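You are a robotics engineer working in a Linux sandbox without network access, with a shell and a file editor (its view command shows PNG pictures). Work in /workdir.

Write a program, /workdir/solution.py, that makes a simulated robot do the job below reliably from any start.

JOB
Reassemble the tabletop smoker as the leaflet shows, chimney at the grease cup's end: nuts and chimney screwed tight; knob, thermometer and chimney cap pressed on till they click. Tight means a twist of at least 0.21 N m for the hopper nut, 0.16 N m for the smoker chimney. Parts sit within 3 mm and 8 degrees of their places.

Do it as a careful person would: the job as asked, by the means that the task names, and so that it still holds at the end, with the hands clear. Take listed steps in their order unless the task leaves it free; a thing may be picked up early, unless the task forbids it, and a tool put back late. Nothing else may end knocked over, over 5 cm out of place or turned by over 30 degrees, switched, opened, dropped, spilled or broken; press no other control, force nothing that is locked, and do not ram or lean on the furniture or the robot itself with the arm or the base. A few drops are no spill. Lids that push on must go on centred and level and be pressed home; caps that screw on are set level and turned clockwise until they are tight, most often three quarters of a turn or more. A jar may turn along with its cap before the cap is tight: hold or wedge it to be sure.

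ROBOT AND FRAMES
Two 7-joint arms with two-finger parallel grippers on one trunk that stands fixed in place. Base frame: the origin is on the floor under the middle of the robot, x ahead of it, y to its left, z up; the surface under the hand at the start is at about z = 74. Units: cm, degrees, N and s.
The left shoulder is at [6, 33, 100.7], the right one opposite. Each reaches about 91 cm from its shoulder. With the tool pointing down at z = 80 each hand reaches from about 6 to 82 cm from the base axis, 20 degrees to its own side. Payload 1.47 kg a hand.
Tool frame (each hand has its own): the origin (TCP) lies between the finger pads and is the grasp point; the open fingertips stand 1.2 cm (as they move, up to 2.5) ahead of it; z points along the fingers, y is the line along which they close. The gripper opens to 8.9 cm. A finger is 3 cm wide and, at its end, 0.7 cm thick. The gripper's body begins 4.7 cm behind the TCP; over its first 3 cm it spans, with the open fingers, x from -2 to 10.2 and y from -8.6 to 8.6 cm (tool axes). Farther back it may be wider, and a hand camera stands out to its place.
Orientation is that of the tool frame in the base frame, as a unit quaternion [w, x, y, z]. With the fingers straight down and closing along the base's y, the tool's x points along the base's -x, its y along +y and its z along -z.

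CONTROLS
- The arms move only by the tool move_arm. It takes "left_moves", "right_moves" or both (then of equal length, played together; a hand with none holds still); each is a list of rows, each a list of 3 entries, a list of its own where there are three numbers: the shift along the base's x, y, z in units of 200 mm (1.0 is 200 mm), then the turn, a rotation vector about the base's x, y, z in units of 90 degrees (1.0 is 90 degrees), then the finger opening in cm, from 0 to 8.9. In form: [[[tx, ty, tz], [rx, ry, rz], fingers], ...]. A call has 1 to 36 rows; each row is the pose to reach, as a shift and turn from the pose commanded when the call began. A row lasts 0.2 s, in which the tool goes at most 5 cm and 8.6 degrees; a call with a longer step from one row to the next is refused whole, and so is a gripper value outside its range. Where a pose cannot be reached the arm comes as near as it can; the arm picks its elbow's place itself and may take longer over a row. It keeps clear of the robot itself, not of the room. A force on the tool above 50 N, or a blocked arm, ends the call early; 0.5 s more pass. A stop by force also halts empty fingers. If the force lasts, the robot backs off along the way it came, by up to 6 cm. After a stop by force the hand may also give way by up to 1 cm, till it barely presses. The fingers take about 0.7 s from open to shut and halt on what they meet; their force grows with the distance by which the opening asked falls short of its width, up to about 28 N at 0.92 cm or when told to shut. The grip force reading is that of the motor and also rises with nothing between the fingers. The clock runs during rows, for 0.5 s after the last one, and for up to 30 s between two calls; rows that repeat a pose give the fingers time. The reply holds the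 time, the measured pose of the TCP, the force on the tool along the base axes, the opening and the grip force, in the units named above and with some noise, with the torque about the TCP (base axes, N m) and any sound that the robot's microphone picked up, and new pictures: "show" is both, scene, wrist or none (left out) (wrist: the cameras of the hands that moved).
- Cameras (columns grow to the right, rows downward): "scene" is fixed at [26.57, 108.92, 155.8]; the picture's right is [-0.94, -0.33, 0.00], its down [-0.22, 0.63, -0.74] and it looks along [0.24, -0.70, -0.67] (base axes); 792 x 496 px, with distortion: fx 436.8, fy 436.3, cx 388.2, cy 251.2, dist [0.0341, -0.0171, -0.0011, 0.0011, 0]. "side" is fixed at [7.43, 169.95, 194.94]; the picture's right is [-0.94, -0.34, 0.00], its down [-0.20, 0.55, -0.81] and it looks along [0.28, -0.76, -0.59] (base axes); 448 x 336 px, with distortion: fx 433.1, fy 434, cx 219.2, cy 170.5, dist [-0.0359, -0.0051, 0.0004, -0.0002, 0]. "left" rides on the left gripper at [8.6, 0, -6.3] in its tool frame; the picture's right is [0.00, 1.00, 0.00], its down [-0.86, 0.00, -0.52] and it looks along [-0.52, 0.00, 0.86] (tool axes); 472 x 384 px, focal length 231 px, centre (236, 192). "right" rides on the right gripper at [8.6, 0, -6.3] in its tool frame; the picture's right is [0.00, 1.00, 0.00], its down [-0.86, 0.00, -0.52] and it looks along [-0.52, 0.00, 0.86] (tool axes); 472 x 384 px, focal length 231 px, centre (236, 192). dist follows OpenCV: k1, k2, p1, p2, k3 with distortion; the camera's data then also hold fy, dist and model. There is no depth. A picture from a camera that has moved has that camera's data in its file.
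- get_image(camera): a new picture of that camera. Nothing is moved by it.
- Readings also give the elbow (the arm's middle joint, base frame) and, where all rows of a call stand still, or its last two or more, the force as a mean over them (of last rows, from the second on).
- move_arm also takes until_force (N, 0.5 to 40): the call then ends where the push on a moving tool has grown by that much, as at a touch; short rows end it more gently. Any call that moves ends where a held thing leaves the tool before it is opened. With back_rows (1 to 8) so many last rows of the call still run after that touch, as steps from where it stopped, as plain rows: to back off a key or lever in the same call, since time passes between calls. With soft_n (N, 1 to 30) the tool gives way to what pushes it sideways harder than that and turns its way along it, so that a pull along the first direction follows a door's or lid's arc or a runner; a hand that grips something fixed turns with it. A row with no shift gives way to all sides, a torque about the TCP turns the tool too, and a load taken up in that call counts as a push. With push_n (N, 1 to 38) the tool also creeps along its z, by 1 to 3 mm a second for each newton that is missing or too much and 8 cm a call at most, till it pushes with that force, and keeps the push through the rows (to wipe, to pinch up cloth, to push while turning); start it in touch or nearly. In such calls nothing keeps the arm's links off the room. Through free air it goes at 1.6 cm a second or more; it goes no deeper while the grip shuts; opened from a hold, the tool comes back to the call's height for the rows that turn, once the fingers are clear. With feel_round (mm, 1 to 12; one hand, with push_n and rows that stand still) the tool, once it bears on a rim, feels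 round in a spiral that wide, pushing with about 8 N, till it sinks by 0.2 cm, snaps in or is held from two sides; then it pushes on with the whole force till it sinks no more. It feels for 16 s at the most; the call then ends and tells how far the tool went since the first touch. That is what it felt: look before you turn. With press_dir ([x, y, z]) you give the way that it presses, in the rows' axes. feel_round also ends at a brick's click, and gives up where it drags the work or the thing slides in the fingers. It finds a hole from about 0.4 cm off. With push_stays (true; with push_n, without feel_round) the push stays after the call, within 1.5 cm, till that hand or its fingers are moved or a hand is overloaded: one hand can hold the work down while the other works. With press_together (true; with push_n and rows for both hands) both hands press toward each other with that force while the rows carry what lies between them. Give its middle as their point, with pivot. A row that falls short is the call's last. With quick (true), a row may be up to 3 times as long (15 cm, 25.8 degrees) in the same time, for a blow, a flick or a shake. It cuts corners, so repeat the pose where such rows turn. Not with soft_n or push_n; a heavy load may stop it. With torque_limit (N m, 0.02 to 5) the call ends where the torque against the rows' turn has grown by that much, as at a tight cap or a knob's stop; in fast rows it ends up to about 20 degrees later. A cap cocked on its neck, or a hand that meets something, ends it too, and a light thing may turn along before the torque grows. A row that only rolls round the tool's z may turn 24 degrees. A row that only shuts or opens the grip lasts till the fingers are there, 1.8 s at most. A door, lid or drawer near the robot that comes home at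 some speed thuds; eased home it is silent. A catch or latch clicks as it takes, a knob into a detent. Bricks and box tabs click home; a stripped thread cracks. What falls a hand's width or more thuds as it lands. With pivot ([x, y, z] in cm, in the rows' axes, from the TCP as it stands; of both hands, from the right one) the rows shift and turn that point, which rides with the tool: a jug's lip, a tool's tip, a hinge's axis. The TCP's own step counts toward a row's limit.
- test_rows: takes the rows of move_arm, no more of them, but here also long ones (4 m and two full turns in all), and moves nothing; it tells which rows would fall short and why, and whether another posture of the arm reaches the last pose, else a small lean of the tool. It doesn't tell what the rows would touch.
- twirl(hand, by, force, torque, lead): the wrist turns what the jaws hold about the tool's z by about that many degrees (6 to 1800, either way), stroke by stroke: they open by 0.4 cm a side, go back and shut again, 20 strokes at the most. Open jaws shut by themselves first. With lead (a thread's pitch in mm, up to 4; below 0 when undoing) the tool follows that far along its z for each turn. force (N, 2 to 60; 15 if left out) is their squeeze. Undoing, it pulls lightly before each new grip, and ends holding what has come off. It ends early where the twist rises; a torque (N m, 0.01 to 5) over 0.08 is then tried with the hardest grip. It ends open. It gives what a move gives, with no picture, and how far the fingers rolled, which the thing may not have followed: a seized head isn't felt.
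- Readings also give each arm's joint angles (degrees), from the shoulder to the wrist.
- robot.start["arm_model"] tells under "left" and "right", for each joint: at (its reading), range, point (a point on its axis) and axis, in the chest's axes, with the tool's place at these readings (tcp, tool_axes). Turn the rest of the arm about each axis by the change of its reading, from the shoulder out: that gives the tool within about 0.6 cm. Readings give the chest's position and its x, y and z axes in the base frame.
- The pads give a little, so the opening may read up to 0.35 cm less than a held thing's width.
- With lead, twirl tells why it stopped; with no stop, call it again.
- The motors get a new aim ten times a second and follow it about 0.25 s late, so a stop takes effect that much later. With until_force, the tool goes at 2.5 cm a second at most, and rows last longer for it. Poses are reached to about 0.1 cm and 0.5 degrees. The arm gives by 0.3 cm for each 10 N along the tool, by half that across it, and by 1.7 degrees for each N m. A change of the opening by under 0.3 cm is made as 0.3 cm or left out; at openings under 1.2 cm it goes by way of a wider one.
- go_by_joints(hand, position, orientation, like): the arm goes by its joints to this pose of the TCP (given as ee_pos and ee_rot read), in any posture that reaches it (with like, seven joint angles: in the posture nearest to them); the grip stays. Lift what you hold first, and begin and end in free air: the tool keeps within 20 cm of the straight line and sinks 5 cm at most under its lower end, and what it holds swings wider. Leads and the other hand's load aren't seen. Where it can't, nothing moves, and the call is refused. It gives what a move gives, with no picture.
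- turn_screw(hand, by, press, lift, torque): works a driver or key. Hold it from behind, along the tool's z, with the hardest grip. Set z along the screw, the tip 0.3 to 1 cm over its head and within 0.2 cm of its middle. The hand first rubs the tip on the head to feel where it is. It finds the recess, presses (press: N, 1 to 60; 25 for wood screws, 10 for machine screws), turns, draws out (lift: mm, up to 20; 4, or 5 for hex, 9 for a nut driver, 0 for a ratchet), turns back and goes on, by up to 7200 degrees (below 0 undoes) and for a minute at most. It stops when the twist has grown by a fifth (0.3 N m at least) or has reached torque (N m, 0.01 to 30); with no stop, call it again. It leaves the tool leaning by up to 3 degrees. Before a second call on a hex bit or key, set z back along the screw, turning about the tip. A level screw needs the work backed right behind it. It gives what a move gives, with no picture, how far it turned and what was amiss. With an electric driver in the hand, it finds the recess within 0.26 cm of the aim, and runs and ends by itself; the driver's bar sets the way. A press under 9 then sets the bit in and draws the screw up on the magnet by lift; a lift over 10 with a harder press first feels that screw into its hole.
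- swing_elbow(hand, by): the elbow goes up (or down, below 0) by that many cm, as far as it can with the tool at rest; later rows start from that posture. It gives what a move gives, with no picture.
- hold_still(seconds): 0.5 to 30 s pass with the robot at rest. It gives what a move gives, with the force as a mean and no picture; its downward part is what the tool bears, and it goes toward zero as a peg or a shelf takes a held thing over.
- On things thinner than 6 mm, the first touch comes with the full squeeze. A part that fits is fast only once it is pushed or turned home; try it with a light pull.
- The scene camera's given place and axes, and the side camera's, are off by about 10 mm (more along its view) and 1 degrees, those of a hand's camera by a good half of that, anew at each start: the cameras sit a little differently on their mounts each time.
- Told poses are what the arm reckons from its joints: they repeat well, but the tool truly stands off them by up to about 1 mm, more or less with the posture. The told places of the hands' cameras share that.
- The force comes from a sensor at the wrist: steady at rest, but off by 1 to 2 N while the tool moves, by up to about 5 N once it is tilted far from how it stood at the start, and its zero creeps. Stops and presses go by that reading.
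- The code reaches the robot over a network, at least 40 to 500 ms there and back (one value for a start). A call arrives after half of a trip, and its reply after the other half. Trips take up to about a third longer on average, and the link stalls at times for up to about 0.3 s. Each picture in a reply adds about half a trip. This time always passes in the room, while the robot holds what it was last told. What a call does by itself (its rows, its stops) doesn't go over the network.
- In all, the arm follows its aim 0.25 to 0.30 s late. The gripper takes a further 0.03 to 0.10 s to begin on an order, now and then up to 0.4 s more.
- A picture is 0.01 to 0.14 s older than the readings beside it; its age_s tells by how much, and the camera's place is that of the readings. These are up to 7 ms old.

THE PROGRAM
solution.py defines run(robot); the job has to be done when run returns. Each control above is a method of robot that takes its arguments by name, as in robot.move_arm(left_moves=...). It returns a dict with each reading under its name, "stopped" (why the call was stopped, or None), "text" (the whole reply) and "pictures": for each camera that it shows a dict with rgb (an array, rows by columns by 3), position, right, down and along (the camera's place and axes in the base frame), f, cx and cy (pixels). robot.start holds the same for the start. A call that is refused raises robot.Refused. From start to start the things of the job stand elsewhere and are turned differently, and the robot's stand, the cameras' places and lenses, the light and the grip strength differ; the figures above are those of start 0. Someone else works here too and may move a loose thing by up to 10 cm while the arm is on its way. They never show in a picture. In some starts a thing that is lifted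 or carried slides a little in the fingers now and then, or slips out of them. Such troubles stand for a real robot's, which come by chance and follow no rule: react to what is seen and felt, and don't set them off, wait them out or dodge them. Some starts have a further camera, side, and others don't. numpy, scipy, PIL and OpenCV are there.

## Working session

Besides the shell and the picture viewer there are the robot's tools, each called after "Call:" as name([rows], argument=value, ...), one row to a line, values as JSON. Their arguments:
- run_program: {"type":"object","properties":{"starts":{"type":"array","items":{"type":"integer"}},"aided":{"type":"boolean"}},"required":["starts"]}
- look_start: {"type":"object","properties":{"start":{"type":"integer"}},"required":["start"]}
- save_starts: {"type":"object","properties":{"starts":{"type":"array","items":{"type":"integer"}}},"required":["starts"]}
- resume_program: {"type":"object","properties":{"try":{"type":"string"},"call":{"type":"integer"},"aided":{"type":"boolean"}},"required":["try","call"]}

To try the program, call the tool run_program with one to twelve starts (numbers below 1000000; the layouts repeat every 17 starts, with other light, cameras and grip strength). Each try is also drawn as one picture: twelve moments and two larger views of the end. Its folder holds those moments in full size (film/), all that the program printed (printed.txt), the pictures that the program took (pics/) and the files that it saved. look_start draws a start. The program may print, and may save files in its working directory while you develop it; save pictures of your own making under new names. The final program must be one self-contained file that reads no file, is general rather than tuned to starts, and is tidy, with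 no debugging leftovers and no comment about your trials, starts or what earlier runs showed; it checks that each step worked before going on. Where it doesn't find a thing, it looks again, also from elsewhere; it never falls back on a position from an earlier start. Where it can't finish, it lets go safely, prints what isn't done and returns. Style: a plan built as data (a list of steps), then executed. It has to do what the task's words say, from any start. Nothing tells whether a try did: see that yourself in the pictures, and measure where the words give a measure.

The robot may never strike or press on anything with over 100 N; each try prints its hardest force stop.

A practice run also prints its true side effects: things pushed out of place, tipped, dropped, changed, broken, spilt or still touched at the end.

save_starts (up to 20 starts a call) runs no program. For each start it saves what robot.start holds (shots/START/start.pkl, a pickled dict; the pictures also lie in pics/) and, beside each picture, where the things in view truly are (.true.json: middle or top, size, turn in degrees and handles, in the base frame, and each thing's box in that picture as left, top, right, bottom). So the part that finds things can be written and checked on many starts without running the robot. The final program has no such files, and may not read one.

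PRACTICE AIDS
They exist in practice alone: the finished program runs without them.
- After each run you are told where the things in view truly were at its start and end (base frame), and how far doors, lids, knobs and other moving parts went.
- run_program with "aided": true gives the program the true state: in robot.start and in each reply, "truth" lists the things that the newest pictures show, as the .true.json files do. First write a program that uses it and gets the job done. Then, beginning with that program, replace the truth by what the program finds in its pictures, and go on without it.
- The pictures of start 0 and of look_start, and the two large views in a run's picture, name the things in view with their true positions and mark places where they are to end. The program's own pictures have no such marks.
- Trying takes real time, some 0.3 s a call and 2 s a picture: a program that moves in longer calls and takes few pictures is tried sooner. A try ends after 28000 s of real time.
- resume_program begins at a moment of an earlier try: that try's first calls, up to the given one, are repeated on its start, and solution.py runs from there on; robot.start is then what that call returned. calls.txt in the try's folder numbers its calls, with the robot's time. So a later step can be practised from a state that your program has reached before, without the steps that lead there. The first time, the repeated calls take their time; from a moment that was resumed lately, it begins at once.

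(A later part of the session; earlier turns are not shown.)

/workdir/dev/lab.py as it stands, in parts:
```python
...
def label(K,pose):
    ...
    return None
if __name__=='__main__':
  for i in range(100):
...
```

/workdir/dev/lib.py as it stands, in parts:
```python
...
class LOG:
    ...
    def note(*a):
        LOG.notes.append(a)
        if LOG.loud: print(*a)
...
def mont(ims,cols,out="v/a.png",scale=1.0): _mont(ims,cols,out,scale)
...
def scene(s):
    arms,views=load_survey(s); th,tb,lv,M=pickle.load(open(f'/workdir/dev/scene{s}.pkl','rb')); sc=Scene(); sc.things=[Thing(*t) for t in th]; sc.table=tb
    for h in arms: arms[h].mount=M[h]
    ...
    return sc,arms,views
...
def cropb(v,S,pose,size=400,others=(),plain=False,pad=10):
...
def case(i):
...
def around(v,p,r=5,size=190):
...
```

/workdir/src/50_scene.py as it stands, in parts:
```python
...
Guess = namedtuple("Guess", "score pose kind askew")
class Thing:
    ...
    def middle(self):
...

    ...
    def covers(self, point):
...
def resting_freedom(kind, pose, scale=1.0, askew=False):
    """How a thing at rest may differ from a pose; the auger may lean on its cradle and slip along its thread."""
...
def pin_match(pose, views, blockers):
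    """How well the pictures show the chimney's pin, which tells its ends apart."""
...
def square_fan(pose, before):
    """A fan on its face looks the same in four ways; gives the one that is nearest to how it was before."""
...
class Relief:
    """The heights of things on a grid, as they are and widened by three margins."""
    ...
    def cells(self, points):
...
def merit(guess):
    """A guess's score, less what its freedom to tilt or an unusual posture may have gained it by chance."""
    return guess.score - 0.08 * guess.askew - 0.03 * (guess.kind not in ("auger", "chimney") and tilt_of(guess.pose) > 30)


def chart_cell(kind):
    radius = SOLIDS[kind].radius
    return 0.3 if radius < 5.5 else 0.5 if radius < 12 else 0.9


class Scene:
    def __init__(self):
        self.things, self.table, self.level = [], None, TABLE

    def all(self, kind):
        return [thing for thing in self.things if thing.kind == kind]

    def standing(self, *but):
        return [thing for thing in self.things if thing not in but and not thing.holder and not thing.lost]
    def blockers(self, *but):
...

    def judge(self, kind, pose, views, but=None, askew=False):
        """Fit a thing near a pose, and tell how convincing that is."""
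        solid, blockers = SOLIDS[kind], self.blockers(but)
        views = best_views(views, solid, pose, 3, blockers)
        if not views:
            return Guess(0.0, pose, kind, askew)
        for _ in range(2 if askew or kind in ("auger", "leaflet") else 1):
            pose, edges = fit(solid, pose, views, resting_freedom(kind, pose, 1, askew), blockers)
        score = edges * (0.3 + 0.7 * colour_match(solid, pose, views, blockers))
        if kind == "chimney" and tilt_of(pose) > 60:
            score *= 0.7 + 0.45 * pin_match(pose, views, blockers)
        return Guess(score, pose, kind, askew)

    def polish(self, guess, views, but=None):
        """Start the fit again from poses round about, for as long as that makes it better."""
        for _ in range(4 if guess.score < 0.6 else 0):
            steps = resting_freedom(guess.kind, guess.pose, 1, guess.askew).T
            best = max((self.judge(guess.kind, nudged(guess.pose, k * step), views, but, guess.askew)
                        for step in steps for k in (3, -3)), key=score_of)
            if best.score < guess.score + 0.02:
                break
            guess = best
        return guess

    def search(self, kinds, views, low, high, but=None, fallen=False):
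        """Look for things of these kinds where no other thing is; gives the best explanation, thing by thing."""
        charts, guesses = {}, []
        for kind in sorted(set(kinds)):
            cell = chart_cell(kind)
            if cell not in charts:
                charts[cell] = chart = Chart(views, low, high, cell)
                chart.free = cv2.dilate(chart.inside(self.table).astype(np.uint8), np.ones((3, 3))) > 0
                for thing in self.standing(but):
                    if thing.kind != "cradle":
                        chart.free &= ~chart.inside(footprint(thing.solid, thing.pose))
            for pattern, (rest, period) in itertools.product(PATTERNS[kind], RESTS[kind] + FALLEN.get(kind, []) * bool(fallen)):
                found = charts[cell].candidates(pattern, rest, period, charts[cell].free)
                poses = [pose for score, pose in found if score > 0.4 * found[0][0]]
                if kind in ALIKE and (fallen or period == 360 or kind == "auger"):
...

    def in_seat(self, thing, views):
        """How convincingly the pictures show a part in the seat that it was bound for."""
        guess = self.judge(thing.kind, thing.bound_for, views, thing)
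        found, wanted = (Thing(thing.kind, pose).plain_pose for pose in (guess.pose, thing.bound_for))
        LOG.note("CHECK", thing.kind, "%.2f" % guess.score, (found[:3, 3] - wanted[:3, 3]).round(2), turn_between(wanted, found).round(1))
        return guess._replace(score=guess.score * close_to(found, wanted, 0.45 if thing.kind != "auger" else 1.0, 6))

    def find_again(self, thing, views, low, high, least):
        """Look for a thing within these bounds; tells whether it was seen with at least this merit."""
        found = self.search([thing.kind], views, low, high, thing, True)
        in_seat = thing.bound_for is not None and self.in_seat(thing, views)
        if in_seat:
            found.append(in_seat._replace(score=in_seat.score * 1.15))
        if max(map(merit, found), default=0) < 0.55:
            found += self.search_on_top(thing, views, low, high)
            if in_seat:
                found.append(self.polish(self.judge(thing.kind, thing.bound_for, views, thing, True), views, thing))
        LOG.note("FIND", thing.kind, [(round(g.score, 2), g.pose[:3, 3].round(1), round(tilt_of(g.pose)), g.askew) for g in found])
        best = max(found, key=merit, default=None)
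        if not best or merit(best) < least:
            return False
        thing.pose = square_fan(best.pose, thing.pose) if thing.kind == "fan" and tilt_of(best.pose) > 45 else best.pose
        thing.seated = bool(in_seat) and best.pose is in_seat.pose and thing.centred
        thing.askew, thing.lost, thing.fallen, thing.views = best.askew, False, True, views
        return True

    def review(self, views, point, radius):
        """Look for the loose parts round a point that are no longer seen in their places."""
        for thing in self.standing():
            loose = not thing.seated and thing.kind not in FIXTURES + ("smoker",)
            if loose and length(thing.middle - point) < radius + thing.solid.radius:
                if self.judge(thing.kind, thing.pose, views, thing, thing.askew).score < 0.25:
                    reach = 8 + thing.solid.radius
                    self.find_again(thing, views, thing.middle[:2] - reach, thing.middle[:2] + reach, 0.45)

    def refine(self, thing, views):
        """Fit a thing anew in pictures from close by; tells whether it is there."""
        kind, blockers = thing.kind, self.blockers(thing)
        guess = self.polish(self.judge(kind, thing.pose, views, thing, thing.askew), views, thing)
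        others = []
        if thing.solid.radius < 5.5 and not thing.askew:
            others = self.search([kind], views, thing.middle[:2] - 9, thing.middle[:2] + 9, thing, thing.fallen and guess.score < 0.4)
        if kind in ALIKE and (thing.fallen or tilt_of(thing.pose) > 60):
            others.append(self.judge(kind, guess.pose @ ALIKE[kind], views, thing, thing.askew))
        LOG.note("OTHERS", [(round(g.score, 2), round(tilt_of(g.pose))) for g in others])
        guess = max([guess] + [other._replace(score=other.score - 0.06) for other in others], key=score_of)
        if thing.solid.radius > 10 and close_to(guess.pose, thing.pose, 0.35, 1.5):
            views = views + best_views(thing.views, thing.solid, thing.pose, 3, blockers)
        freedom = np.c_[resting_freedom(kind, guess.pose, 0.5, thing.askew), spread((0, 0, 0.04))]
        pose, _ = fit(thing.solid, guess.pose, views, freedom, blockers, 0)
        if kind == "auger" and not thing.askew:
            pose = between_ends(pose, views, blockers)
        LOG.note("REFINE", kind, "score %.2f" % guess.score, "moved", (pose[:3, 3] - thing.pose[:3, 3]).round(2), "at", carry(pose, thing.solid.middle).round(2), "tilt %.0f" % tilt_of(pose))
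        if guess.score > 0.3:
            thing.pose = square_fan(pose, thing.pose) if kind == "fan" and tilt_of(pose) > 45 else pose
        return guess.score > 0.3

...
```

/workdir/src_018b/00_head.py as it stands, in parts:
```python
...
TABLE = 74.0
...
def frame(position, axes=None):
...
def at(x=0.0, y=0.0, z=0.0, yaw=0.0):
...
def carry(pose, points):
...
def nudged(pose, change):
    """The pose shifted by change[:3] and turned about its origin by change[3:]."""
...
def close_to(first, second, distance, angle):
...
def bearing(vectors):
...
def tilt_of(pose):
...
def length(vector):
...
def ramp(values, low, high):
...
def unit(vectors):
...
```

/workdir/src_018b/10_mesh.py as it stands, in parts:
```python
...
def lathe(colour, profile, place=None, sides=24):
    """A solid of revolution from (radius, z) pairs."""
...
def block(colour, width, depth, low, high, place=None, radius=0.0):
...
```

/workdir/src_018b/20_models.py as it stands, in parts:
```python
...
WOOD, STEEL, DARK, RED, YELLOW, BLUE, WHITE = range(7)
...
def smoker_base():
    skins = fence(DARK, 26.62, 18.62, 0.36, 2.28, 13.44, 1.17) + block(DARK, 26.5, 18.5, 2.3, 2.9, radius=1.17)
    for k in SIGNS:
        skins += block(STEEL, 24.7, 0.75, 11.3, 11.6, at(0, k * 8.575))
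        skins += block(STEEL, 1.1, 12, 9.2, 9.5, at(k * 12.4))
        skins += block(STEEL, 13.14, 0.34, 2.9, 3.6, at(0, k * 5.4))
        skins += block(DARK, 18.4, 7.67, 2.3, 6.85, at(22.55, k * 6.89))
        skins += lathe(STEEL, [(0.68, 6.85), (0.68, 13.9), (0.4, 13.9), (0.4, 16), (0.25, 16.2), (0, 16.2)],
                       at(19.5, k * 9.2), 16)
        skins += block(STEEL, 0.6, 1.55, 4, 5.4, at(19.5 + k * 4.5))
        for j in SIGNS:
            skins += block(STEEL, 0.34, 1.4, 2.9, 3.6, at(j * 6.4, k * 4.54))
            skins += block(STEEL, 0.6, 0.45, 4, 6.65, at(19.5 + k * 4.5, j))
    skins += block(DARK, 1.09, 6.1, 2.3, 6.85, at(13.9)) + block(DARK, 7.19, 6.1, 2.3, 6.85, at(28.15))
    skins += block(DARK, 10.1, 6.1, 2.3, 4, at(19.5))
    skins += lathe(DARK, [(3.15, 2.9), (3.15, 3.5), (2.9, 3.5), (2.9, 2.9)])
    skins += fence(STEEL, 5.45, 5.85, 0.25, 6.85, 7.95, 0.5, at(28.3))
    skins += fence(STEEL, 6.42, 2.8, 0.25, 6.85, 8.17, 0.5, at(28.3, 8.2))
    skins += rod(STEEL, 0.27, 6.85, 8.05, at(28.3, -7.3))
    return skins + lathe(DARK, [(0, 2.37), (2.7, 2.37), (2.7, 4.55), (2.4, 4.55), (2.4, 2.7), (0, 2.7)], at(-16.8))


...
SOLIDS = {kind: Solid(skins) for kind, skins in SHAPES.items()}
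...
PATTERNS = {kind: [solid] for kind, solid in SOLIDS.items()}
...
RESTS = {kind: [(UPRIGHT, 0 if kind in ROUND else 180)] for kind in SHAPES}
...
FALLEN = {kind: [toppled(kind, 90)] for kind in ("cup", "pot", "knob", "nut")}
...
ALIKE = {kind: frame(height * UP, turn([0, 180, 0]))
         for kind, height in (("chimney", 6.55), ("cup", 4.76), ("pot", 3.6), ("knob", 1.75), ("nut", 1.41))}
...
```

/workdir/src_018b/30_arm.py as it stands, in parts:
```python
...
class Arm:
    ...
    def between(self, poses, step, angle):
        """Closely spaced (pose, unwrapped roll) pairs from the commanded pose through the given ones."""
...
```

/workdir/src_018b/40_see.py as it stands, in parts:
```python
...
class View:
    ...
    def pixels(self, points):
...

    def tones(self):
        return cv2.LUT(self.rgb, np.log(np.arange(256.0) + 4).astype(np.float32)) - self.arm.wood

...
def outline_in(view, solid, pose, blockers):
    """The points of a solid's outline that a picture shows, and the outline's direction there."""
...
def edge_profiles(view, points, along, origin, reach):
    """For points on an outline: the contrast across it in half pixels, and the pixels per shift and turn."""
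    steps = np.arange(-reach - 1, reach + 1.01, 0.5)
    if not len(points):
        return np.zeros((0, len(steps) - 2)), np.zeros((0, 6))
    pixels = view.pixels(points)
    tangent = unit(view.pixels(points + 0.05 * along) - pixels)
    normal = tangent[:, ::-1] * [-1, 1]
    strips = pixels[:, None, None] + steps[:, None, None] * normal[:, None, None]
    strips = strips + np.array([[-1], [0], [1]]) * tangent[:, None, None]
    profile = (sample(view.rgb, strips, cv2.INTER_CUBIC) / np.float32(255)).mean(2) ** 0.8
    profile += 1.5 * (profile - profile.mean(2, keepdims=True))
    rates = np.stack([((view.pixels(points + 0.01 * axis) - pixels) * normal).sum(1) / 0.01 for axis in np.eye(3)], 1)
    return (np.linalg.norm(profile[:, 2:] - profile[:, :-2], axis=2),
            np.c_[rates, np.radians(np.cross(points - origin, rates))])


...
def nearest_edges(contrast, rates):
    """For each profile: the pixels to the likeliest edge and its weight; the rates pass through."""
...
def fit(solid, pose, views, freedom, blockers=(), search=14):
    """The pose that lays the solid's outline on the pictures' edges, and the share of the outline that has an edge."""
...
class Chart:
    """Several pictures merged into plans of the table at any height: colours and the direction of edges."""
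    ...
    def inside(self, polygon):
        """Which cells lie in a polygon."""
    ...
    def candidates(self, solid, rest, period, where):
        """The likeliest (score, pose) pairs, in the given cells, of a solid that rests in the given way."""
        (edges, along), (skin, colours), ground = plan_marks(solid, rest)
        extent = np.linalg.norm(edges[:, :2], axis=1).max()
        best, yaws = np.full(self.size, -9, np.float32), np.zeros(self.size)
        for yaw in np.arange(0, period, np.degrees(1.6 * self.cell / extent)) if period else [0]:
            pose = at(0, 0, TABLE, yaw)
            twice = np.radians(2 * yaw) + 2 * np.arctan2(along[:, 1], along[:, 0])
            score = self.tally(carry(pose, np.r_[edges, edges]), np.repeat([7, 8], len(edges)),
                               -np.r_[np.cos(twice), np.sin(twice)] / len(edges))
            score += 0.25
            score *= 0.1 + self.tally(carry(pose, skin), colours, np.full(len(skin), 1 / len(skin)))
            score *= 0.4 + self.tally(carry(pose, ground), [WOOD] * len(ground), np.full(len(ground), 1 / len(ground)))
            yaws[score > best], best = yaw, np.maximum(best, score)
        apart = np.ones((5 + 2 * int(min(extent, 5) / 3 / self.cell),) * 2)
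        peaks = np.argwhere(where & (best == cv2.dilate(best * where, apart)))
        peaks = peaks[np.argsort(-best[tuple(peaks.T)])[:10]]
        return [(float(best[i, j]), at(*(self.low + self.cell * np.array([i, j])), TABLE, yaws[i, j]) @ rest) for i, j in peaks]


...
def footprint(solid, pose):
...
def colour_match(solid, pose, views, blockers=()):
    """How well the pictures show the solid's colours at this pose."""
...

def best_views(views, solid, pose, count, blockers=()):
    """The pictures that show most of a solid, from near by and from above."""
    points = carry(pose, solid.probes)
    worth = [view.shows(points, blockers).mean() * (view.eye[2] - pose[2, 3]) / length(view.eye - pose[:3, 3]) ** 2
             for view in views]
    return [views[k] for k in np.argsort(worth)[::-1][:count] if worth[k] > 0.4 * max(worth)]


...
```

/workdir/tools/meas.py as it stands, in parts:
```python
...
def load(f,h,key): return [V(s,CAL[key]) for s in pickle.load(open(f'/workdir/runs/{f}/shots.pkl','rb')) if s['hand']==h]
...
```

View /workdir/v/a.png

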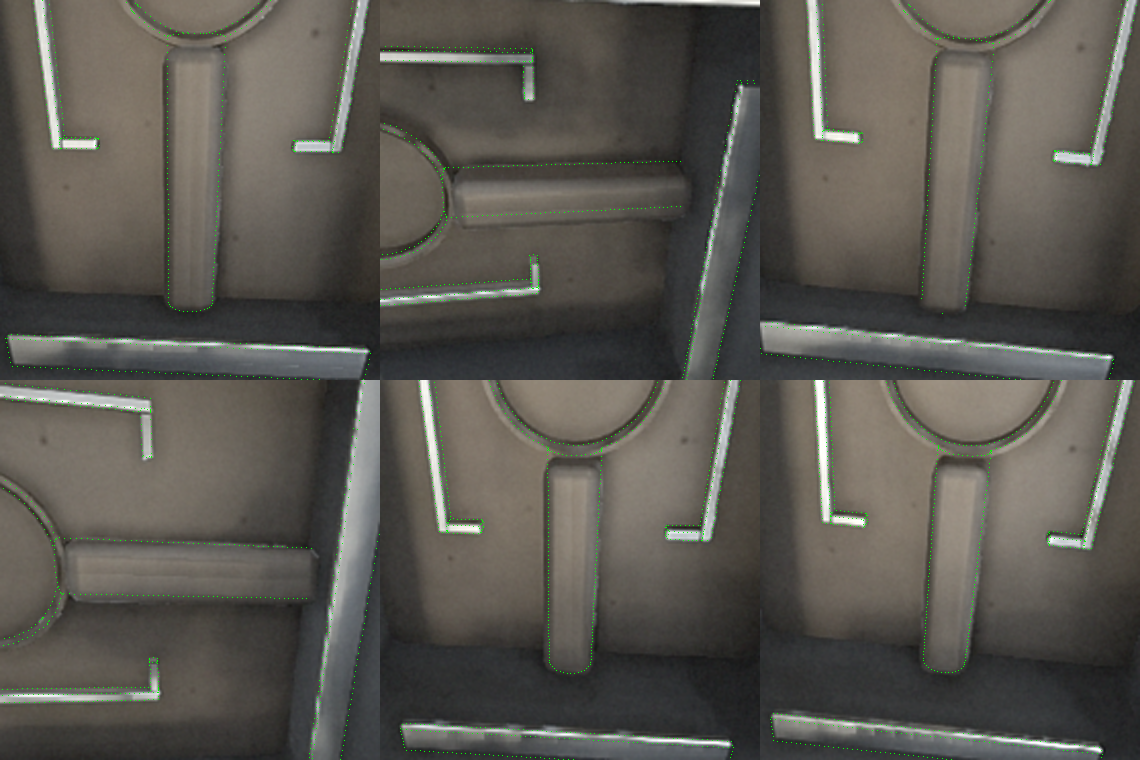

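```bash
cd /workdir && python - <<'E'
from tools.ed import *
sub('20_models.py','''    skins += lathe(DARK, [(3.15, 2.9), (3.15, 3.5), (2.9, 3.5), (2.9, 2.9)])
''','''    skins += lathe(DARK, [(3.15, 2.9), (3.15, 3.5), (2.9, 3.5), (2.9, 2.9)]) + block(DARK, 9.7, 2.05, 2.9, 3.3, at(8.15))
''')
E
cat > dev/feat.py <<'E'
from dev.lab import *
import sys
def pix_outline(view,solid,pose,blockers):
    points,along=outline_in(view,solid,pose,blockers)
    if not len(points): return points,along,np.zeros((0,2)),np.zeros((0,2))
    px=view.pixels(points); return points,along,px,unit(view.pixels(points+0.05*along)-px)
def known_in(view,sc,but):
    T=sc.standing(but); o=[pix_outline(view,t.solid,t.pose,[(u.solid,u.pose) for u in T if u is not t])[2:] for t in T]
    return [np.concatenate(x) for x in zip(*o)]
def feats(sc,kind,pose,views,but,known):
    S=SOLIDS[kind]; B=sc.blockers(but); rows=[]
    for v,(kp,kt) in zip(views,known):
        points,along,px,tg=pix_outline(v,S,pose,B)
        if len(points)<5: continue
        m,w,_=nearest_edges(*edge_profiles(v,points,along,pose[:3,3],1.5)); e=w*np.exp(-0.5*(m/0.7)**2)
        _,inv,cnt=np.unique(np.round(px/2.5),axis=0,return_inverse=True,return_counts=True); wt=1/cnt[inv.ravel()]
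        d=px[:,None]-kp; perp=np.abs(d[...,0]*kt[:,1]-d[...,1]*kt[:,0]); al=np.abs((d*kt).sum(2))
        old=((perp<2)&(al<4.5)&(np.abs(tg@kt.T)>0.9)).any(1)
        per=cv2.arcLength(cv2.convexHull(v.pixels(carry(pose,S.vertices)).astype(np.float32)),True)/2.5
        rows.append((per,wt.sum(),(wt*e).sum(),(wt*~old).sum(),(wt*e*~old).sum(),colour_match(S,pose,[v],B),length(v.eye-pose[:3,3])))
    return np.array(rows).reshape(-1,7)
if __name__=='__main__':
    out={}
    for i in range(int(sys.argv[1]),100,2):
        K=case(i); th=K.thing; th.lost=True; sc=K.scene; views=K.views[:7]; known=[known_in(v,sc,th) for v in views]
        rel=Relief(sc.blockers(th)); res=[]
        for g in C[i]:
            g=Guess(*g); pts=carry(g.pose,th.solid.dust[::5]); gap=pts[:,2]-rel.maps[0][rel.cells(pts)]; gap2=pts[:,2]-rel.maps[1][rel.cells(pts)]
            res.append((tuple(g),label(K,g.pose),feats(sc,g.kind,g.pose,views,th,known),(gap<-0.5).mean(),gap2.min(),cv2.pointPolygonTest(sc.table,tuple(pts.mean(0)[:2].tolist()),True)))
        out[i]=res
    pickle.dump(out,open('dev/feat%s.pkl'%sys.argv[1],'wb'))
E
export OMP_NUM_THREADS=1 OPENBLAS_NUM_THREADS=1; time (python -m dev.feat 0 & python -m dev.feat 1; wait)
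cat > dev/t2.py <<'E'
from dev.lab import *
F={**pickle.load(open('dev/feat0.pkl','rb')),**pickle.load(open('dev/feat1.pkl','rb'))}
def sc1(r,k1=0.15,k0=0.15):
    g,lab,f,pen,gap,edge=r
    if not len(f): return 0
    per,w,we,fw,fe,col,dist=f.T; q=1/per*(25/dist)
    s=(fe*q).sum()/((fw*q).sum()+k1*(per*q).sum()+k0)
    return s*(0.3+0.7*(col*w*q).sum()/(w*q).sum())
for name,fn in (('old',lambda r:merit(Guess(*r[0]))),('new',sc1),('new+phys',lambda r:sc1(r)*(1-0.6*ramp(r[4],0.3,1.5))*(r[5]>-1))):
    T=[];Fa=[];bad=[]
    for i,res in F.items():
        t=[fn(r) for r in res if r[1]]; f=[fn(r) for r in res if r[1] is not None and not r[1]]
        if t: T.append((round(max(t),2),i))
        tp=[carry(r[0][1],SOLIDS[r[0][2]].middle) for r in res if r[1]]
        far=[fn(r) for r in res if r[1] is not None and not r[1] and all(length(carry(r[0][1],SOLIDS[r[0][2]].middle)-p)>2.5 for p in tp)]
        if far: Fa.append((round(max(far),2),i))
        if t and f and max(f)>max(t): bad.append(i)
    print(name,'bad',sorted(bad)); print(' low true',[(float(a),b) for a,b in sorted(T)[:14]], np.median([t for t,_ in T])); print(' high false',[(float(a),b) for a,b in sorted(Fa)[::-1][:14]])
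E
python -m dev.t2
```

```text
old bad [14, 36, 46, 80, 97]
 low true [(0.25, 80), (0.25, 97), (0.35, 14), (0.4, 3), (0.4, 21), (0.4, 52), (0.43, 15), (0.44, 46), (0.46, 10), (0.49, 28), (0.5, 25), (0.5, 36), (0.51, 22), (0.51, 56)] 0.62
 high false [(0.61, 96), (0.56, 69), (0.56, 46), (0.56, 0), (0.55, 78), (0.55, 36), (0.53, 99), (0.52, 49), (0.52, 16), (0.51, 35), (0.5, 85), (0.5, 80), (0.49, 53), (0.49, 33)]
new bad [97]
 low true [(0.21, 97), (0.25, 80), (0.38, 14), (0.39, 46), (0.43, 15), (0.43, 21), (0.44, 52), (0.45, 3), (0.46, 36), (0.48, 63), (0.49, 9), (0.5, 54), (0.51, 10), (0.51, 25)] 0.58
 high false [(0.56, 78), (0.49, 86), (0.45, 94), (0.45, 77), (0.43, 85), (0.39, 74), (0.36, 36), (0.33, 88), (0.33, 64), (0.31, 37), (0.31, 35), (0.3, 53), (0.3, 33), (0.3, 22)]
new+phys bad [97]
 low true [(0.21, 97), (0.25, 80), (0.38, 14), (0.39, 46), (0.43, 15), (0.43, 21), (0.44, 52), (0.45, 3), (0.46, 36), (0.48, 24), (0.48, 63), (0.49, 9), (0.5, 54), (0.51, 10)] 0.57
 high false [(0.56, 78), (0.49, 86), (0.45, 94), (0.45, 77), (0.43, 85), (0.39, 74), (0.33, 88), (0.33, 64), (0.31, 37), (0.31, 35), (0.3, 53), (0.3, 33), (0.3, 22), (0.3, 11)]
real	0m35.823s
user	1m5.038s
sys	0m2.380s
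```

```bash
cd /workdir && cat > dev/t3.py <<'E'
from dev.lab import *
import io,contextlib
with contextlib.redirect_stdout(io.StringIO()): from dev.t2 import F,sc1
ims=[]
for i,want in ((78,0),(86,0),(94,0),(77,0),(85,0),(74,0),(97,1),(97,0),(80,1)):
    K=case(i); K.thing.lost=True; S=K.thing.solid
    tp=[carry(r[0][1],S.middle) for r in F[i] if r[1]]
    r=max((r for r in F[i] if (r[1] if want else not r[1] and (i==97 or all(length(carry(r[0][1],S.middle)-p)>2.5 for p in tp)))),key=sc1); pose=r[0][1]
    vs=best_views(K.views[:7],S,pose,3,K.scene.blockers(K.thing))
    print(i,K.kind,K.true,carry(pose,S.middle).round(1),round(tilt_of(pose)),round(sc1(r),2),len(r[2]),np.round(r[3:],2))
    ims+=[cv2.resize(cropb(v,S,pose,190,pad=16),(190,190)) for v in (vs+vs)[:2]]
mont(ims,6)
E
python -m dev.t3
```

```text
78 nut ([59.2, -0.5, 89.2], 132.0, 0) [ 28.4 -38.5  74.6] 2 0.56 3 [ 0.   -0.12  7.91]
86 motor ([36.4, 19.0, 76.3], 64.0, 0) [36.2 18.9 73.5] 177 0.49 3 [ 0.39 -2.83 10.71]
94 motor ([42.5, -8.0, 76.3], 10.0, 0) [42.5 -8.1 73.5] 179 0.45 3 [ 0.39 -2.78  7.31]
77 motor ([25.4, 9.1, 76.3], -94.0, 0) [25.4  9.  73.6] 176 0.45 3 [ 0.38 -2.76  4.9 ]
85 fan ([30.8, -1.0, 75.0], 1.0, 90) [32.5 -0.9 76.8] 7 0.43 6 [ 0.   -4.88  7.02]
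74 grate ([69.7, 18.1, 88.2], -97.0, 12) [66.5 18.5 88.4] 12 0.39 3 [ 0.01 -1.35 26.47]
97 pot ([46.8, 24.1, 75.8], 174.0, 180) [46.7 24.  75.8] 180 0.21 6 [ 0.    0.   11.42]
97 pot ([46.8, 24.1, 75.8], 174.0, 180) [46.7 24.  75.8] 0 0.24 6 [ 0.    0.   11.41]
80 cup ([37.1, 26.5, 76.2], 1.0, 90) [37.6 26.5 76.3] 100 0.25 5 [ 0.   -9.54 16.78]
```

View /workdir/v/a.png

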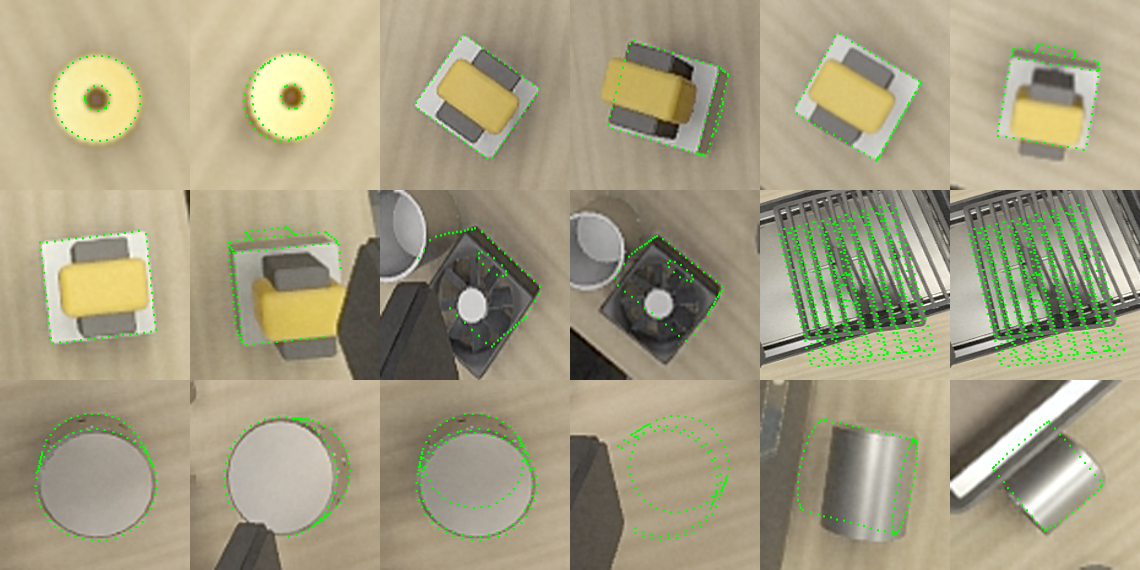

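```bash
cd /workdir && python - <<'E'
from tools.ed import *
sub('40_see.py','''def best_views(views, solid, pose, count, blockers=()):
    """The pictures that show most of a solid, from near by and from above."""''','''def best_views(views, solid, pose, count, blockers=(), least=0.4):
    """The pictures that show most of a solid, from near by and from above."""''')
sub('40_see.py','if worth[k] > 0.4 * max(worth)]','if worth[k] > least * max(worth)]')
sub('40_see.py','''    def tones(self):''','''    def traces(self, points, along):
        """Where points on an outline lie in the picture, and the outline's direction there."""
        pixels = self.pixels(points)
        return pixels, unit(self.pixels(points + 0.05 * along) - pixels)

    def tones(self):''')
sub('40_see.py','''    pixels = view.pixels(points)
    tangent = unit(view.pixels(points + 0.05 * along) - pixels)
''','''    pixels, tangent = view.traces(points, along)
''')
sub('40_see.py','''        peaks = peaks[np.argsort(-best[tuple(peaks.T)])[:10]]
''','''        peaks = peaks[np.argsort(-best[tuple(peaks.T)])[:30]]
''')
between('50_scene.py','    def judge(self','    def in_seat(','''    def judge(self, kind, pose, views, but=None, askew=False):
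        """Fit a thing near a pose, and tell how convincing that is."""
        solid, blockers = SOLIDS[kind], self.blockers(but)
        views = best_views(views, solid, pose, 3, blockers, 0.15 if askew else 0.4)
        if not views:
            return Guess(0.0, pose, kind, askew)
        for _ in range(2 if askew or kind in ("auger", "leaflet") else 1):
            pose, edges = fit(solid, pose, views, resting_freedom(kind, pose, 1, askew), blockers)
        return Guess(edges * likeness(kind, pose, views, blockers), pose, kind, askew)

    def free_chart(self, views, low, high, cell, but=None):
        """A chart in which only the cells on the table that no thing stands on are free."""
        chart = Chart(views, low, high, cell)
        chart.free = cv2.dilate(chart.inside(self.table).astype(np.uint8), np.ones((3, 3))) > 0
        for thing in self.standing(but):
            if thing.kind != "cradle":
                chart.free &= ~chart.inside(footprint(thing.solid, thing.pose))
        return chart

    def search(self, kinds, views, low, high, but=None):
        """Look for things of these kinds where no other thing is; gives the best explanation, thing by thing."""
        charts, guesses = {cell: self.free_chart(views, low, high, cell, but) for cell in set(map(chart_cell, kinds))}, []
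        for kind in sorted(set(kinds)):
            ranks = proposals(charts[chart_cell(kind)], kind, RESTS[kind])
            for count, poses in enumerate(ranks):
                if count < 10 or sum(guess.kind == kind and guess.score > 0.4 for guess in guesses) < kinds.count(kind):
                    guesses += [self.judge(kind, pose, views, but) for pose in poses]
        wanted, result = list(kinds), []
        taken = [thing for thing in self.standing(but) if thing.kind not in ("cradle", "stand")]
        for guess in sorted(guesses, key=score_of, reverse=True):
            thing = Thing(guess.kind, guess.pose)
            if guess.kind in wanted and guess.score > 0.15 and not any(t.covers(thing.middle) or thing.covers(t.middle) for t in taken):
                wanted.remove(guess.kind)
                taken.append(thing)
                result.append(polished(guess, lambda pose, askew: self.judge(thing.kind, pose, views, but)))
        return result

''')
between('50_scene.py','    def find_again(','    def review(','''    def find_again(self, thing, views, low, high, least):
        """Look for a thing within these bounds; tells whether it was seen with at least this merit."""
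        hunt = Hunt(self, thing, views)
        in_seat = thing.bound_for is not None and self.in_seat(thing, views)
        best = hunt.within(low, high)
        LOG.note("FIND", thing.kind, round(best.score, 2), carry(best.pose, thing.solid.middle).round(1), round(tilt_of(best.pose)), best.askew)
        if in_seat and in_seat.score > 0.38 and hunt.weigh(in_seat).score > 0.85 * merit(best):
            best = in_seat
        elif merit(best) < least:
            return False
        thing.pose = square_fan(best.pose, thing.pose) if thing.kind == "fan" and tilt_of(best.pose) > 45 else best.pose
        thing.seated = best is in_seat and thing.centred
        thing.askew, thing.lost, thing.fallen, thing.views = best.askew, False, True, views
        return True

''')
between('50_scene.py','    def refine(','        if thing.solid.radius > 10 and','''    def refine(self, thing, views):
        """Fit a thing anew in pictures from close by; tells whether it is there."""
        kind, blockers, bounds = thing.kind, self.blockers(thing), (thing.middle[:2] - 9, thing.middle[:2] + 9)
        if thing.fallen:
            hunt = Hunt(self, thing, views)
            guess = polished(hunt.judge(thing.pose, thing.askew), hunt.judge)
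            if guess.score < 0.4:
                guess = max(guess, hunt.within(*bounds), key=merit)
            elif thing.views and close_to(Thing(kind, guess.pose).plain_pose, thing.plain_pose, 0.4, 8):
                hunt = Hunt(self, thing, views + best_views(thing.views, thing.solid, thing.pose, 3, blockers, 0.15))
            guess = hunt.right_way(guess)
            thing.askew = guess.askew
        else:
            guess = polished(self.judge(kind, thing.pose, views, thing, thing.askew),
                             lambda pose, askew: self.judge(kind, pose, views, thing, askew))
            others = self.search([kind], views, *bounds, thing) if thing.solid.radius < 5.5 and not thing.askew else []
            if kind == "chimney" and tilt_of(thing.pose) > 60:
                others.append(self.judge(kind, guess.pose @ ALIKE[kind], views, thing))
            guess = max([guess] + [other._replace(score=other.score - 0.06) for other in others], key=score_of)
''')
between('50_scene.py','def chart_cell(','class Scene:','''def likeness(kind, pose, views, blockers):
    """How far the colours in the pictures, and the pin of a lying chimney, bear out a pose."""
    pin = 0.7 + 0.45 * pin_match(pose, views, blockers) if kind == "chimney" and tilt_of(pose) > 60 else 1
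    return float(pin * (0.3 + 0.7 * colour_match(SOLIDS[kind], pose, views, blockers)))


def polished(guess, judge):
    """Start the fit again from poses round about, for as long as that makes it better."""
    for _ in range(4 if guess.score < 0.6 else 0):
        steps = resting_freedom(guess.kind, guess.pose, 1, guess.askew).T
        best = max((judge(nudged(guess.pose, k * step), guess.askew) for step in steps for k in (3, -3)), key=score_of)
        if best.score < guess.score + 0.02:
            break
        guess = best
    return guess


def chart_cell(kind):
    radius = SOLIDS[kind].radius
    return 0.3 if radius < 5.5 else 0.5 if radius < 12 else 0.9


def proposals(chart, kind, rests):
    """Poses at which a thing may rest on a chart's free cells: a list for each rank, from the likeliest down."""
    ranks = [[] for _ in range(30)]
    for pattern, (rest, period) in itertools.product(PATTERNS[kind], rests):
        found = chart.candidates(pattern, rest, period, chart.free)
        for poses, (score, pose) in zip(ranks, found):
            ways = [pose, pose @ ALIKE[kind]] if kind in ALIKE and (period == 360 or kind == "auger") else [pose]
            poses += ways * (score > 0.4 * found[0][0])
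    return ranks


class Hunt:
    """The search for a thing that has fallen or been moved. Only edges that no other thing accounts for speak for it."""

    def __init__(self, scene, thing, views):
        self.scene, self.thing, self.views, self.blockers = scene, thing, views, scene.blockers(thing)
        self.relief, self.known = Relief(self.blockers), {}

    def is_new(self, view, pixels, tangents):
        """Which of these stretches of an outline do not run along another thing's."""
        if view not in self.known:
            each = [outline_in(view, other.solid, other.pose, self.scene.blockers(self.thing, other))
                    for other in self.scene.standing(self.thing)]
            self.known[view] = view.traces(*map(np.concatenate, zip(*each)))
        places, along = self.known[view]
        offsets = pixels[:, None] - places
        beside, ahead = (np.abs((offsets * way).sum(2)) for way in (along[:, ::-1] * [-1, 1], along))
        return ~((beside < 2) & (ahead < 4.5) & (np.abs(tangents @ along.T) > 0.9)).any(1)

    def weigh(self, guess):
        """The guess, scored by all pictures that show it and by whether a thing can lie so."""
        solid, pose, found, sought = self.thing.solid, guess.pose, 0.0, 0.15
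        views = best_views(self.views, solid, pose, 6, self.blockers, 0.05)
        for view in views:
            points, along = outline_in(view, solid, pose, self.blockers)
            if len(points) > 4:
                misses, weights, _ = nearest_edges(*edge_profiles(view, points, along, pose[:3, 3], 1.5))
                pixels, tangents = view.traces(points, along)
                _, spots, crowds = np.unique(np.round(pixels / 2.5) @ [1, 999], return_inverse=True, return_counts=True)
                girth = cv2.arcLength(cv2.convexHull(view.pixels(carry(pose, solid.vertices)).astype(np.float32)), True) / 2.5
                shares, worth = self.is_new(view, pixels, tangents) / crowds[spots] / girth, 25 / length(view.eye - pose[:3, 3])
                found += worth * shares @ (weights * np.exp(-0.5 * (misses / 0.7) ** 2))
                sought += worth * (shares.sum() + 0.15)
        points = carry(pose, solid.dust[::5])
        above, clear = (points[:, 2] - self.relief.maps[k][self.relief.cells(points)] for k in (Relief.EXACT, Relief.CLOSE))
        sound = (1 - 0.6 * ramp((above < -0.5).mean(), 0.1, 0.35)) * (1 - 0.6 * ramp(clear.min(), 0.3, 1.5))
        twins = [other for other in self.scene.standing(self.thing) if other.kind == guess.kind]
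        sound *= all(length(carry(pose, solid.middle) - twin.middle) > 1.2 for twin in twins)
        return guess._replace(score=float(found / sought * sound * likeness(guess.kind, pose, views, self.blockers)))

    def judge(self, pose, askew=False):
        return self.weigh(self.scene.judge(self.thing.kind, pose, self.views, self.thing, askew))

    def right_way(self, guess):
        """The guess, or its like turned end for end where that is the better."""
        if guess.kind not in ALIKE:
            return guess
        turned = self.judge(guess.pose @ ALIKE[guess.kind], guess.askew)
        return turned if merit(turned) > merit(self.weigh(guess)) else guess

    def on_top(self, rests, low, high):
        """Poses at which the thing may have come to lie on or against other things."""
        thing, chart = self.thing, Chart(self.views, low, high, chart_cell(self.thing.kind))
        heights = self.relief.maps[Relief.CLOSE if thing.solid.radius < 3.5 else Relief.NEAR]
        support = heights[self.relief.cells(chart.places())] - TABLE
        steps, counts = np.unique(np.round(support / 0.7), return_counts=True)
        found = []
        for step in steps[np.argsort(-counts)[:9]]:
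            where = (np.round(support / 0.7) == step) & chart.inside(self.scene.table)
            for rest, period in rests if where.any() else ():
                found += chart.candidates(thing.solid, at(z=np.median(support[where])) @ rest, period, where)[:3]
        return [pose for _, pose in sorted(found, key=score_of)[-24:]] + [thing.bound_for] * (thing.bound_for is not None)

    def best_of(self, poses, askew):
        guesses = sorted((self.judge(pose, askew) for pose in poses), key=merit, reverse=True)
        return [self.right_way(polished(self.right_way(guess), self.judge)) for guess in guesses[:4] if guess.score > 0.5 * guesses[0].score]

    def within(self, low, high):
        """The best guess within these bounds."""
        kind = self.thing.kind
        rests, chart = RESTS[kind] + FALLEN.get(kind, []), self.scene.free_chart(self.views, low, high, chart_cell(kind), self.thing)
        found = [Guess(0.0, self.thing.pose, kind, False)] + self.best_of(sum(proposals(chart, kind, rests)[:10], []), False)
        if max(map(merit, found)) < 0.5:
            found += self.best_of(self.on_top(rests, low, high) + [guess.pose for guess in found[1:]], True)
        return max(found, key=merit)


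''')
sub('50_scene.py','''    return guess.score - 0.08 * guess.askew - 0.03 *''','''    return guess.score - 0.04 * guess.askew - 0.02 *''')
E
cat > dev/ev.py <<'E'
from dev.lab import *
import sys
ids=[int(a) for a in sys.argv[2:]] or range(100)
for i in list(ids)[int(sys.argv[1])::2]:
    t=time.time(); K=case(i); th=K.thing; th.lost=True; sc=K.scene; last=th.middle; txt=''
    for n,r,least in ((3,9,.44),(7,20,.35)):
        r+=th.solid.radius; g=Hunt(sc,th,K.views[:n]).within(last[:2]-r,last[:2]+r)
        txt+=' [%.2f %s t%.0f a%d %s]'%(g.score,carry(g.pose,th.solid.middle).round(1),tilt_of(g.pose),g.askew,label(K,g.pose))
        if merit(g)>least or len(K.views)<=n: break
    ok=label(K,g.pose) and merit(g)>least
    print('OK ' if ok else 'XX ',i,K.kind,len(K.views),txt,'%.0fs'%(time.time()-t),'' if ok else K.true,flush=True)
E
export OMP_NUM_THREADS=1 OPENBLAS_NUM_THREADS=1; time (python -m dev.ev 0 >/tmp/e0.txt 2>&1 & python -m dev.ev 1 >/tmp/e1.txt 2>&1; wait); cat /tmp/e0.txt /tmp/e1.txt | grep -v '^OK' | sort -k2 -n;  cat /tmp/e0.txt /tmp/e1.txt | grep  '^OK' | wc -l
```

```text
Still running in the background as job /tmp/bash_jobs.1000/5211d741eba9 (pid 9156).
```

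```bash
cd /workdir && cat /tmp/bash_jobs.1000/5211d741eba9/stdout | cut -c1-220; cat /tmp/e0.txt /tmp/e1.txt | grep '^OK' | awk '{print $NF, $3}' | sort -n | tail -5 | tr '\n' ' '
```

```text
XX  5 thermometer 17  [0.35 [61.3 10.9 94.8] t58 a1 None] [0.36 [61.3 10.9 94.8] t58 a1 None] 20s None
XX  6 chimney 3  [0.56 [36.4 68.9 75.8] t90 a0 None] 1s None
XX  12 thermometer 7  [0.54 [56.3  4.3 94.7] t57 a1 None] 12s None
XX  13 chimney 3  [0.56 [41.2 64.1 75.6] t91 a1 None] 9s None
XX  27 nut 12  [0.10 [73.7  3.3 88.4] t73 a1 False] [0.19 [ 64.3 -17.3  86.7] t74 a1 False] 29s ([74.2, -10.5, 89.2], -28.0, 0)
XX  32 thermometer 7  [0.48 [48.9 38.6 76.1] t2 a1 None] 9s None
XX  33 fan 17  [0.40 [55.2  6.3 79.6] t38 a1 False] [0.31 [80.1  8.6 76.9] t21 a1 False] 35s ([36.0, 2.4, 76.8], 12.0, 0)
XX  39 thermometer 17  [0.31 [57.8  5.  95.1] t86 a1 None] [0.25 [78.9 24.6 75.9] t0 a0 None] 36s None
XX  40 thermometer 7  [0.48 [51.  42.7 75.1] t58 a1 None] [0.44 [51.1 42.7 75.1] t58 a1 None] 22s None
XX  41 chimney 3  [0.58 [32.8 58.5 75.8] t90 a0 None] 1s None
XX  44 nut 6  [0.56 [ 40.3 -30.4  74.7] t0 a0 False] 1s ([29.8, -22.3, 74.7], 133.0, 0)
XX  47 pot 3  [0.27 [31.7 18.9 78.8] t168 a1 False] 18s ([31.6, 19.1, 75.8], 46.0, 0)
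XX  50 cap 3  [0.67 [37.5 59.1 75.2] t0 a0 None] 0s None
XX  51 cap 3  [0.65 [43.8 46.8 75.2] t0 a0 None] 0s None
XX  58 hood 13  [0.11 [76.2 16.2 82.2] t9 a1 False] [0.06 [73.3 25.1 79.6] t0 a0 False] 49s ([81.8, 25.2, 79.5], -102.0, 0)
XX  59 thermometer 17  [0.43 [31.7  6.3 75.1] t58 a1 None] [0.39 [31.8  6.3 75.3] t57 a0 None] 17s None
XX  60 fan 13  [0.48 [31.1 -1.2 76.9] t4 a1 False] 10s ([29.1, -1.0, 75.0], 78.0, 90)
XX  66 thermometer 6  [0.44 [72.7 19.2 75.3] t57 a0 None] [0.40 [72.7 19.2 75.3] t57 a0 None] 28s None
XX  67 chimney 3  [0.49 [38.2 72.4 75.8] t90 a0 None] 8s None
XX  78 nut 3  [0.53 [ 28.4 -38.6  74.7] t0 a0 False] 1s ([59.2, -0.5, 89.2], 132.0, 0)
XX  80 cup 7  [0.35 [38.1 26.8 77.4] t117 a1 False] [0.30 [38.5 26.8 77.1] t104 a1 False] 38s ([37.1, 26.5, 76.2], 1.0, 90)
XX  83 hood 17  [0.08 [70.4 33.  79.6] t0 a0 False] [0.06 [80.5 44.4 79.6] t0 a0 False] 39s ([78.9, 32.3, 78.4], -96.0, 145)
XX  91 hood 17  [0.21 [75.3 19.8 84.1] t4 a1 False] [0.11 [78.1 19.5 79.6] t2 a1 False] 48s ([79.5, 19.5, 78.4], -96.0, 145)
XX  92 thermometer 11  [0.32 [84.8  4.5 75.3] t57 a0 None] [0.29 [84.8  4.5 75.3] t57 a0 None] 22s None
XX  95 hopper 17  [0.22 [ 65.2 -19.7  86.7] t99 a1 False] [0.16 [ 66.  -20.3  85.9] t5 a1 False] 67s ([67.0, -33.2, 79.5], 82.0, 90)
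XX  96 cup 17  [0.12 [41.   5.1 76.4] t0 a0 False] [0.09 [34.6 10.  76.4] t0 a0 False] 32s ([44.0, 49.2, 76.4], -21.0, 0)
XX  97 pot 6  [0.51 [49.1 15.  75.8] t0 a0 False] 1s ([46.8, 24.1, 75.8], 174.0, 180)
73
30s knob 31s cup 33s cup 45s pot 74s grate 
```

```bash
cd /workdir && cat > dev/t3.py <<'E'
from dev.lab import *
ims=[]
for i,p,n in ((47,None,3),(58,None,7),(60,None,3),(80,None,7),(95,None,7),(39,(71.7,11.3,75.3),17),(92,(84.8,4.5,75.3),7),(5,(61.3,10.9,94.8),7),(96,None,17)):
    K=case(i); K.thing.lost=True; S=K.thing.solid; p=np.array(p or K.true[0],float)
    vs=best_views(K.views[:n],S,frame(p-S.middle),3,K.scene.blockers(K.thing),0.05)
    print(i,K.kind,K.thing.middle.round(1),len(vs),K.counts,[K.views.index(v) for v in vs], K.scene.table.min(0))
    ims+=[around(v,p,S.radius*1.3+2) for v in (vs+vs+K.views)[:2]]
mont(ims,6)
E
python -m dev.t3
```

```text
47 pot [32.  19.  75.8] 3 [3] [0, 2, 1] [ 25.500015 -60.      ]
58 hood [62.7 18.  79.5] 3 [3, 7, 13] [0, 3, 1] [ 30. -60.]
60 fan [44.1 -0.2 76.8] 2 [3, 3, 7, 3] [0, 1] [ 25.500015 -55.      ]
80 cup [37.2 21.6 76.4] 3 [3, 7] [0, 2, 1] [ 20.5 -55.5]
95 hopper [ 64.9 -15.6  78.4] 3 [2, 6, 12, 15, 3, 6, 11, 14, 3, 6, 10, 12, 3, 6] [5, 0, 4] [ 34.86093 -70.34458]
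39 thermometer [55.8  5.2 75.9] 3 [3, 7, 16, 19, 3, 7] [5, 1, 0] [ 25.5 -60. ]
92 thermometer [75.7 -4.3 75.9] 3 [3, 6, 11] [2, 0, 3] [ 34.86093 -70.34458]
5 thermometer [60.6 10.3 76. ] 3 [3, 7, 14, 17, 3, 7, 3, 7, 12, 15] [1, 0, 2] [ 30.000015 -55.      ]
96 cup [48.  12.6 76.3] 3 [3, 7, 3, 7, 13, 2, 2, 2] [8, 13, 11] [ 34.86093 -70.34458]
```

View /workdir/v/a.png

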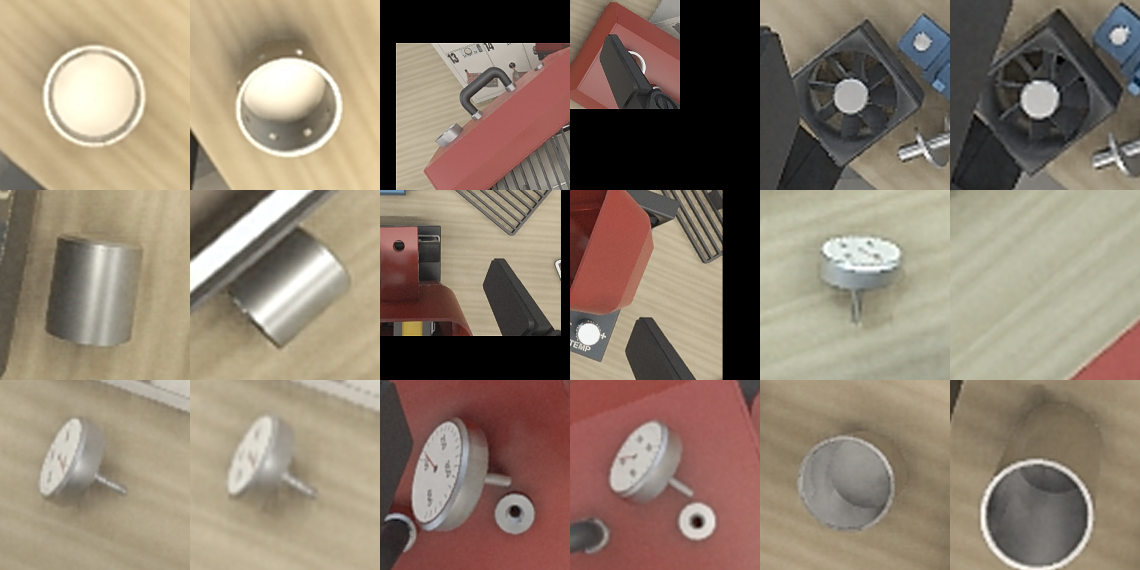

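```bash
cd /workdir && cat > dev/t3.py <<'E'
from dev.lab import *
for i,n in ((47,3),(60,3),(80,7)):
    K=case(i); th=K.thing; th.lost=True; S=th.solid; p=np.array(K.true[0]); sc=K.scene
    print(i,[(t.kind,t.middle.round(1),round(tilt_of(t.pose))) for t in sc.standing(th) if t.covers(p)])
    ch=sc.free_chart(K.views[:n],p[:2]-12,p[:2]+12,0.3,th); H=Hunt(sc,th,K.views[:n])
    for rest,per in RESTS[th.kind]+FALLEN[th.kind]:
        f=ch.candidates(S,rest,per,ch.free)[:4]
        print('  ',round(tilt_of(rest)),[(round(s,2),carry(q,S.middle)[:2].round(1).tolist(),round(bearing(q[:3,2])),round(H.judge(q).score,2)) for s,q in f])
ims=[]
for i,n in ((92,7),(5,3),(66,6),(12,3)):
    K=case(i); th=K.thing; th.lost=True; S=th.solid; p={92:(84.8,4.5),5:(61.3,10.9),66:(72.7,19.2),12:(56.3,4.3)}[i]
    vs=K.views[:n]+(K.takes[0] if i!=92 else []); g=Hunt(K.scene,th,vs).within(np.array(p)-6,np.array(p)+6)
    for v in best_views(vs,S,g.pose,3,K.scene.blockers(th),0.05): ims.append(cv2.resize(cropb(v,S,g.pose,280,pad=6),(280,280)))
mont(ims,4)
E
python -m dev.t3
```

```text
47 [('cup', array([32. , 19. , 76.1]), 171)]
   0 [(0.1, [29.2, 18.8], 0, 0.05), (0.1, [32.2, 22.1], 0, 0.05), (0.09, [28.3, 15.5], 0, 0.1), (0.09, [26.8, 20.3], 0, 0.08)]
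   90 [(0.2, [25.6, 26.3], 17, 0.07), (0.16, [27.4, 15.8], -178, 0.09), (0.15, [29.8, 20.6], -169, 0.05), (0.15, [26.8, 12.5], 166, 0.06)]
60 []
   0 [(0.62, [33.0, -0.7], 0, 0.22), (0.44, [27.3, -7.9], 0, 0.04), (0.41, [27.3, -5.5], 0, 0.11), (0.3, [36.0, -6.4], 0, 0.1)]
   90 [(0.79, [29.7, -0.7], -8, 0.62), (0.21, [25.8, -4.6], -149, 0.14), (0.11, [27.3, 8.3], -92, 0.03), (0.09, [35.4, -11.2], 92, 0.05)]
80 []
   0 [(0.21, [35.9, 26.8], 0, 0.17), (0.21, [38.3, 26.2], 0, 0.22), (0.13, [38.0, 22.3], 0, 0.12), (0.11, [37.7, 17.5], 0, 0.08)]
   90 [(0.39, [37.7, 26.5], 178, 0.2), (0.1, [29.9, 25.9], 17, 0.1), (0.09, [37.4, 19.3], -4, 0.09), (0.07, [39.5, 34.3], -165, 0.08)]
```

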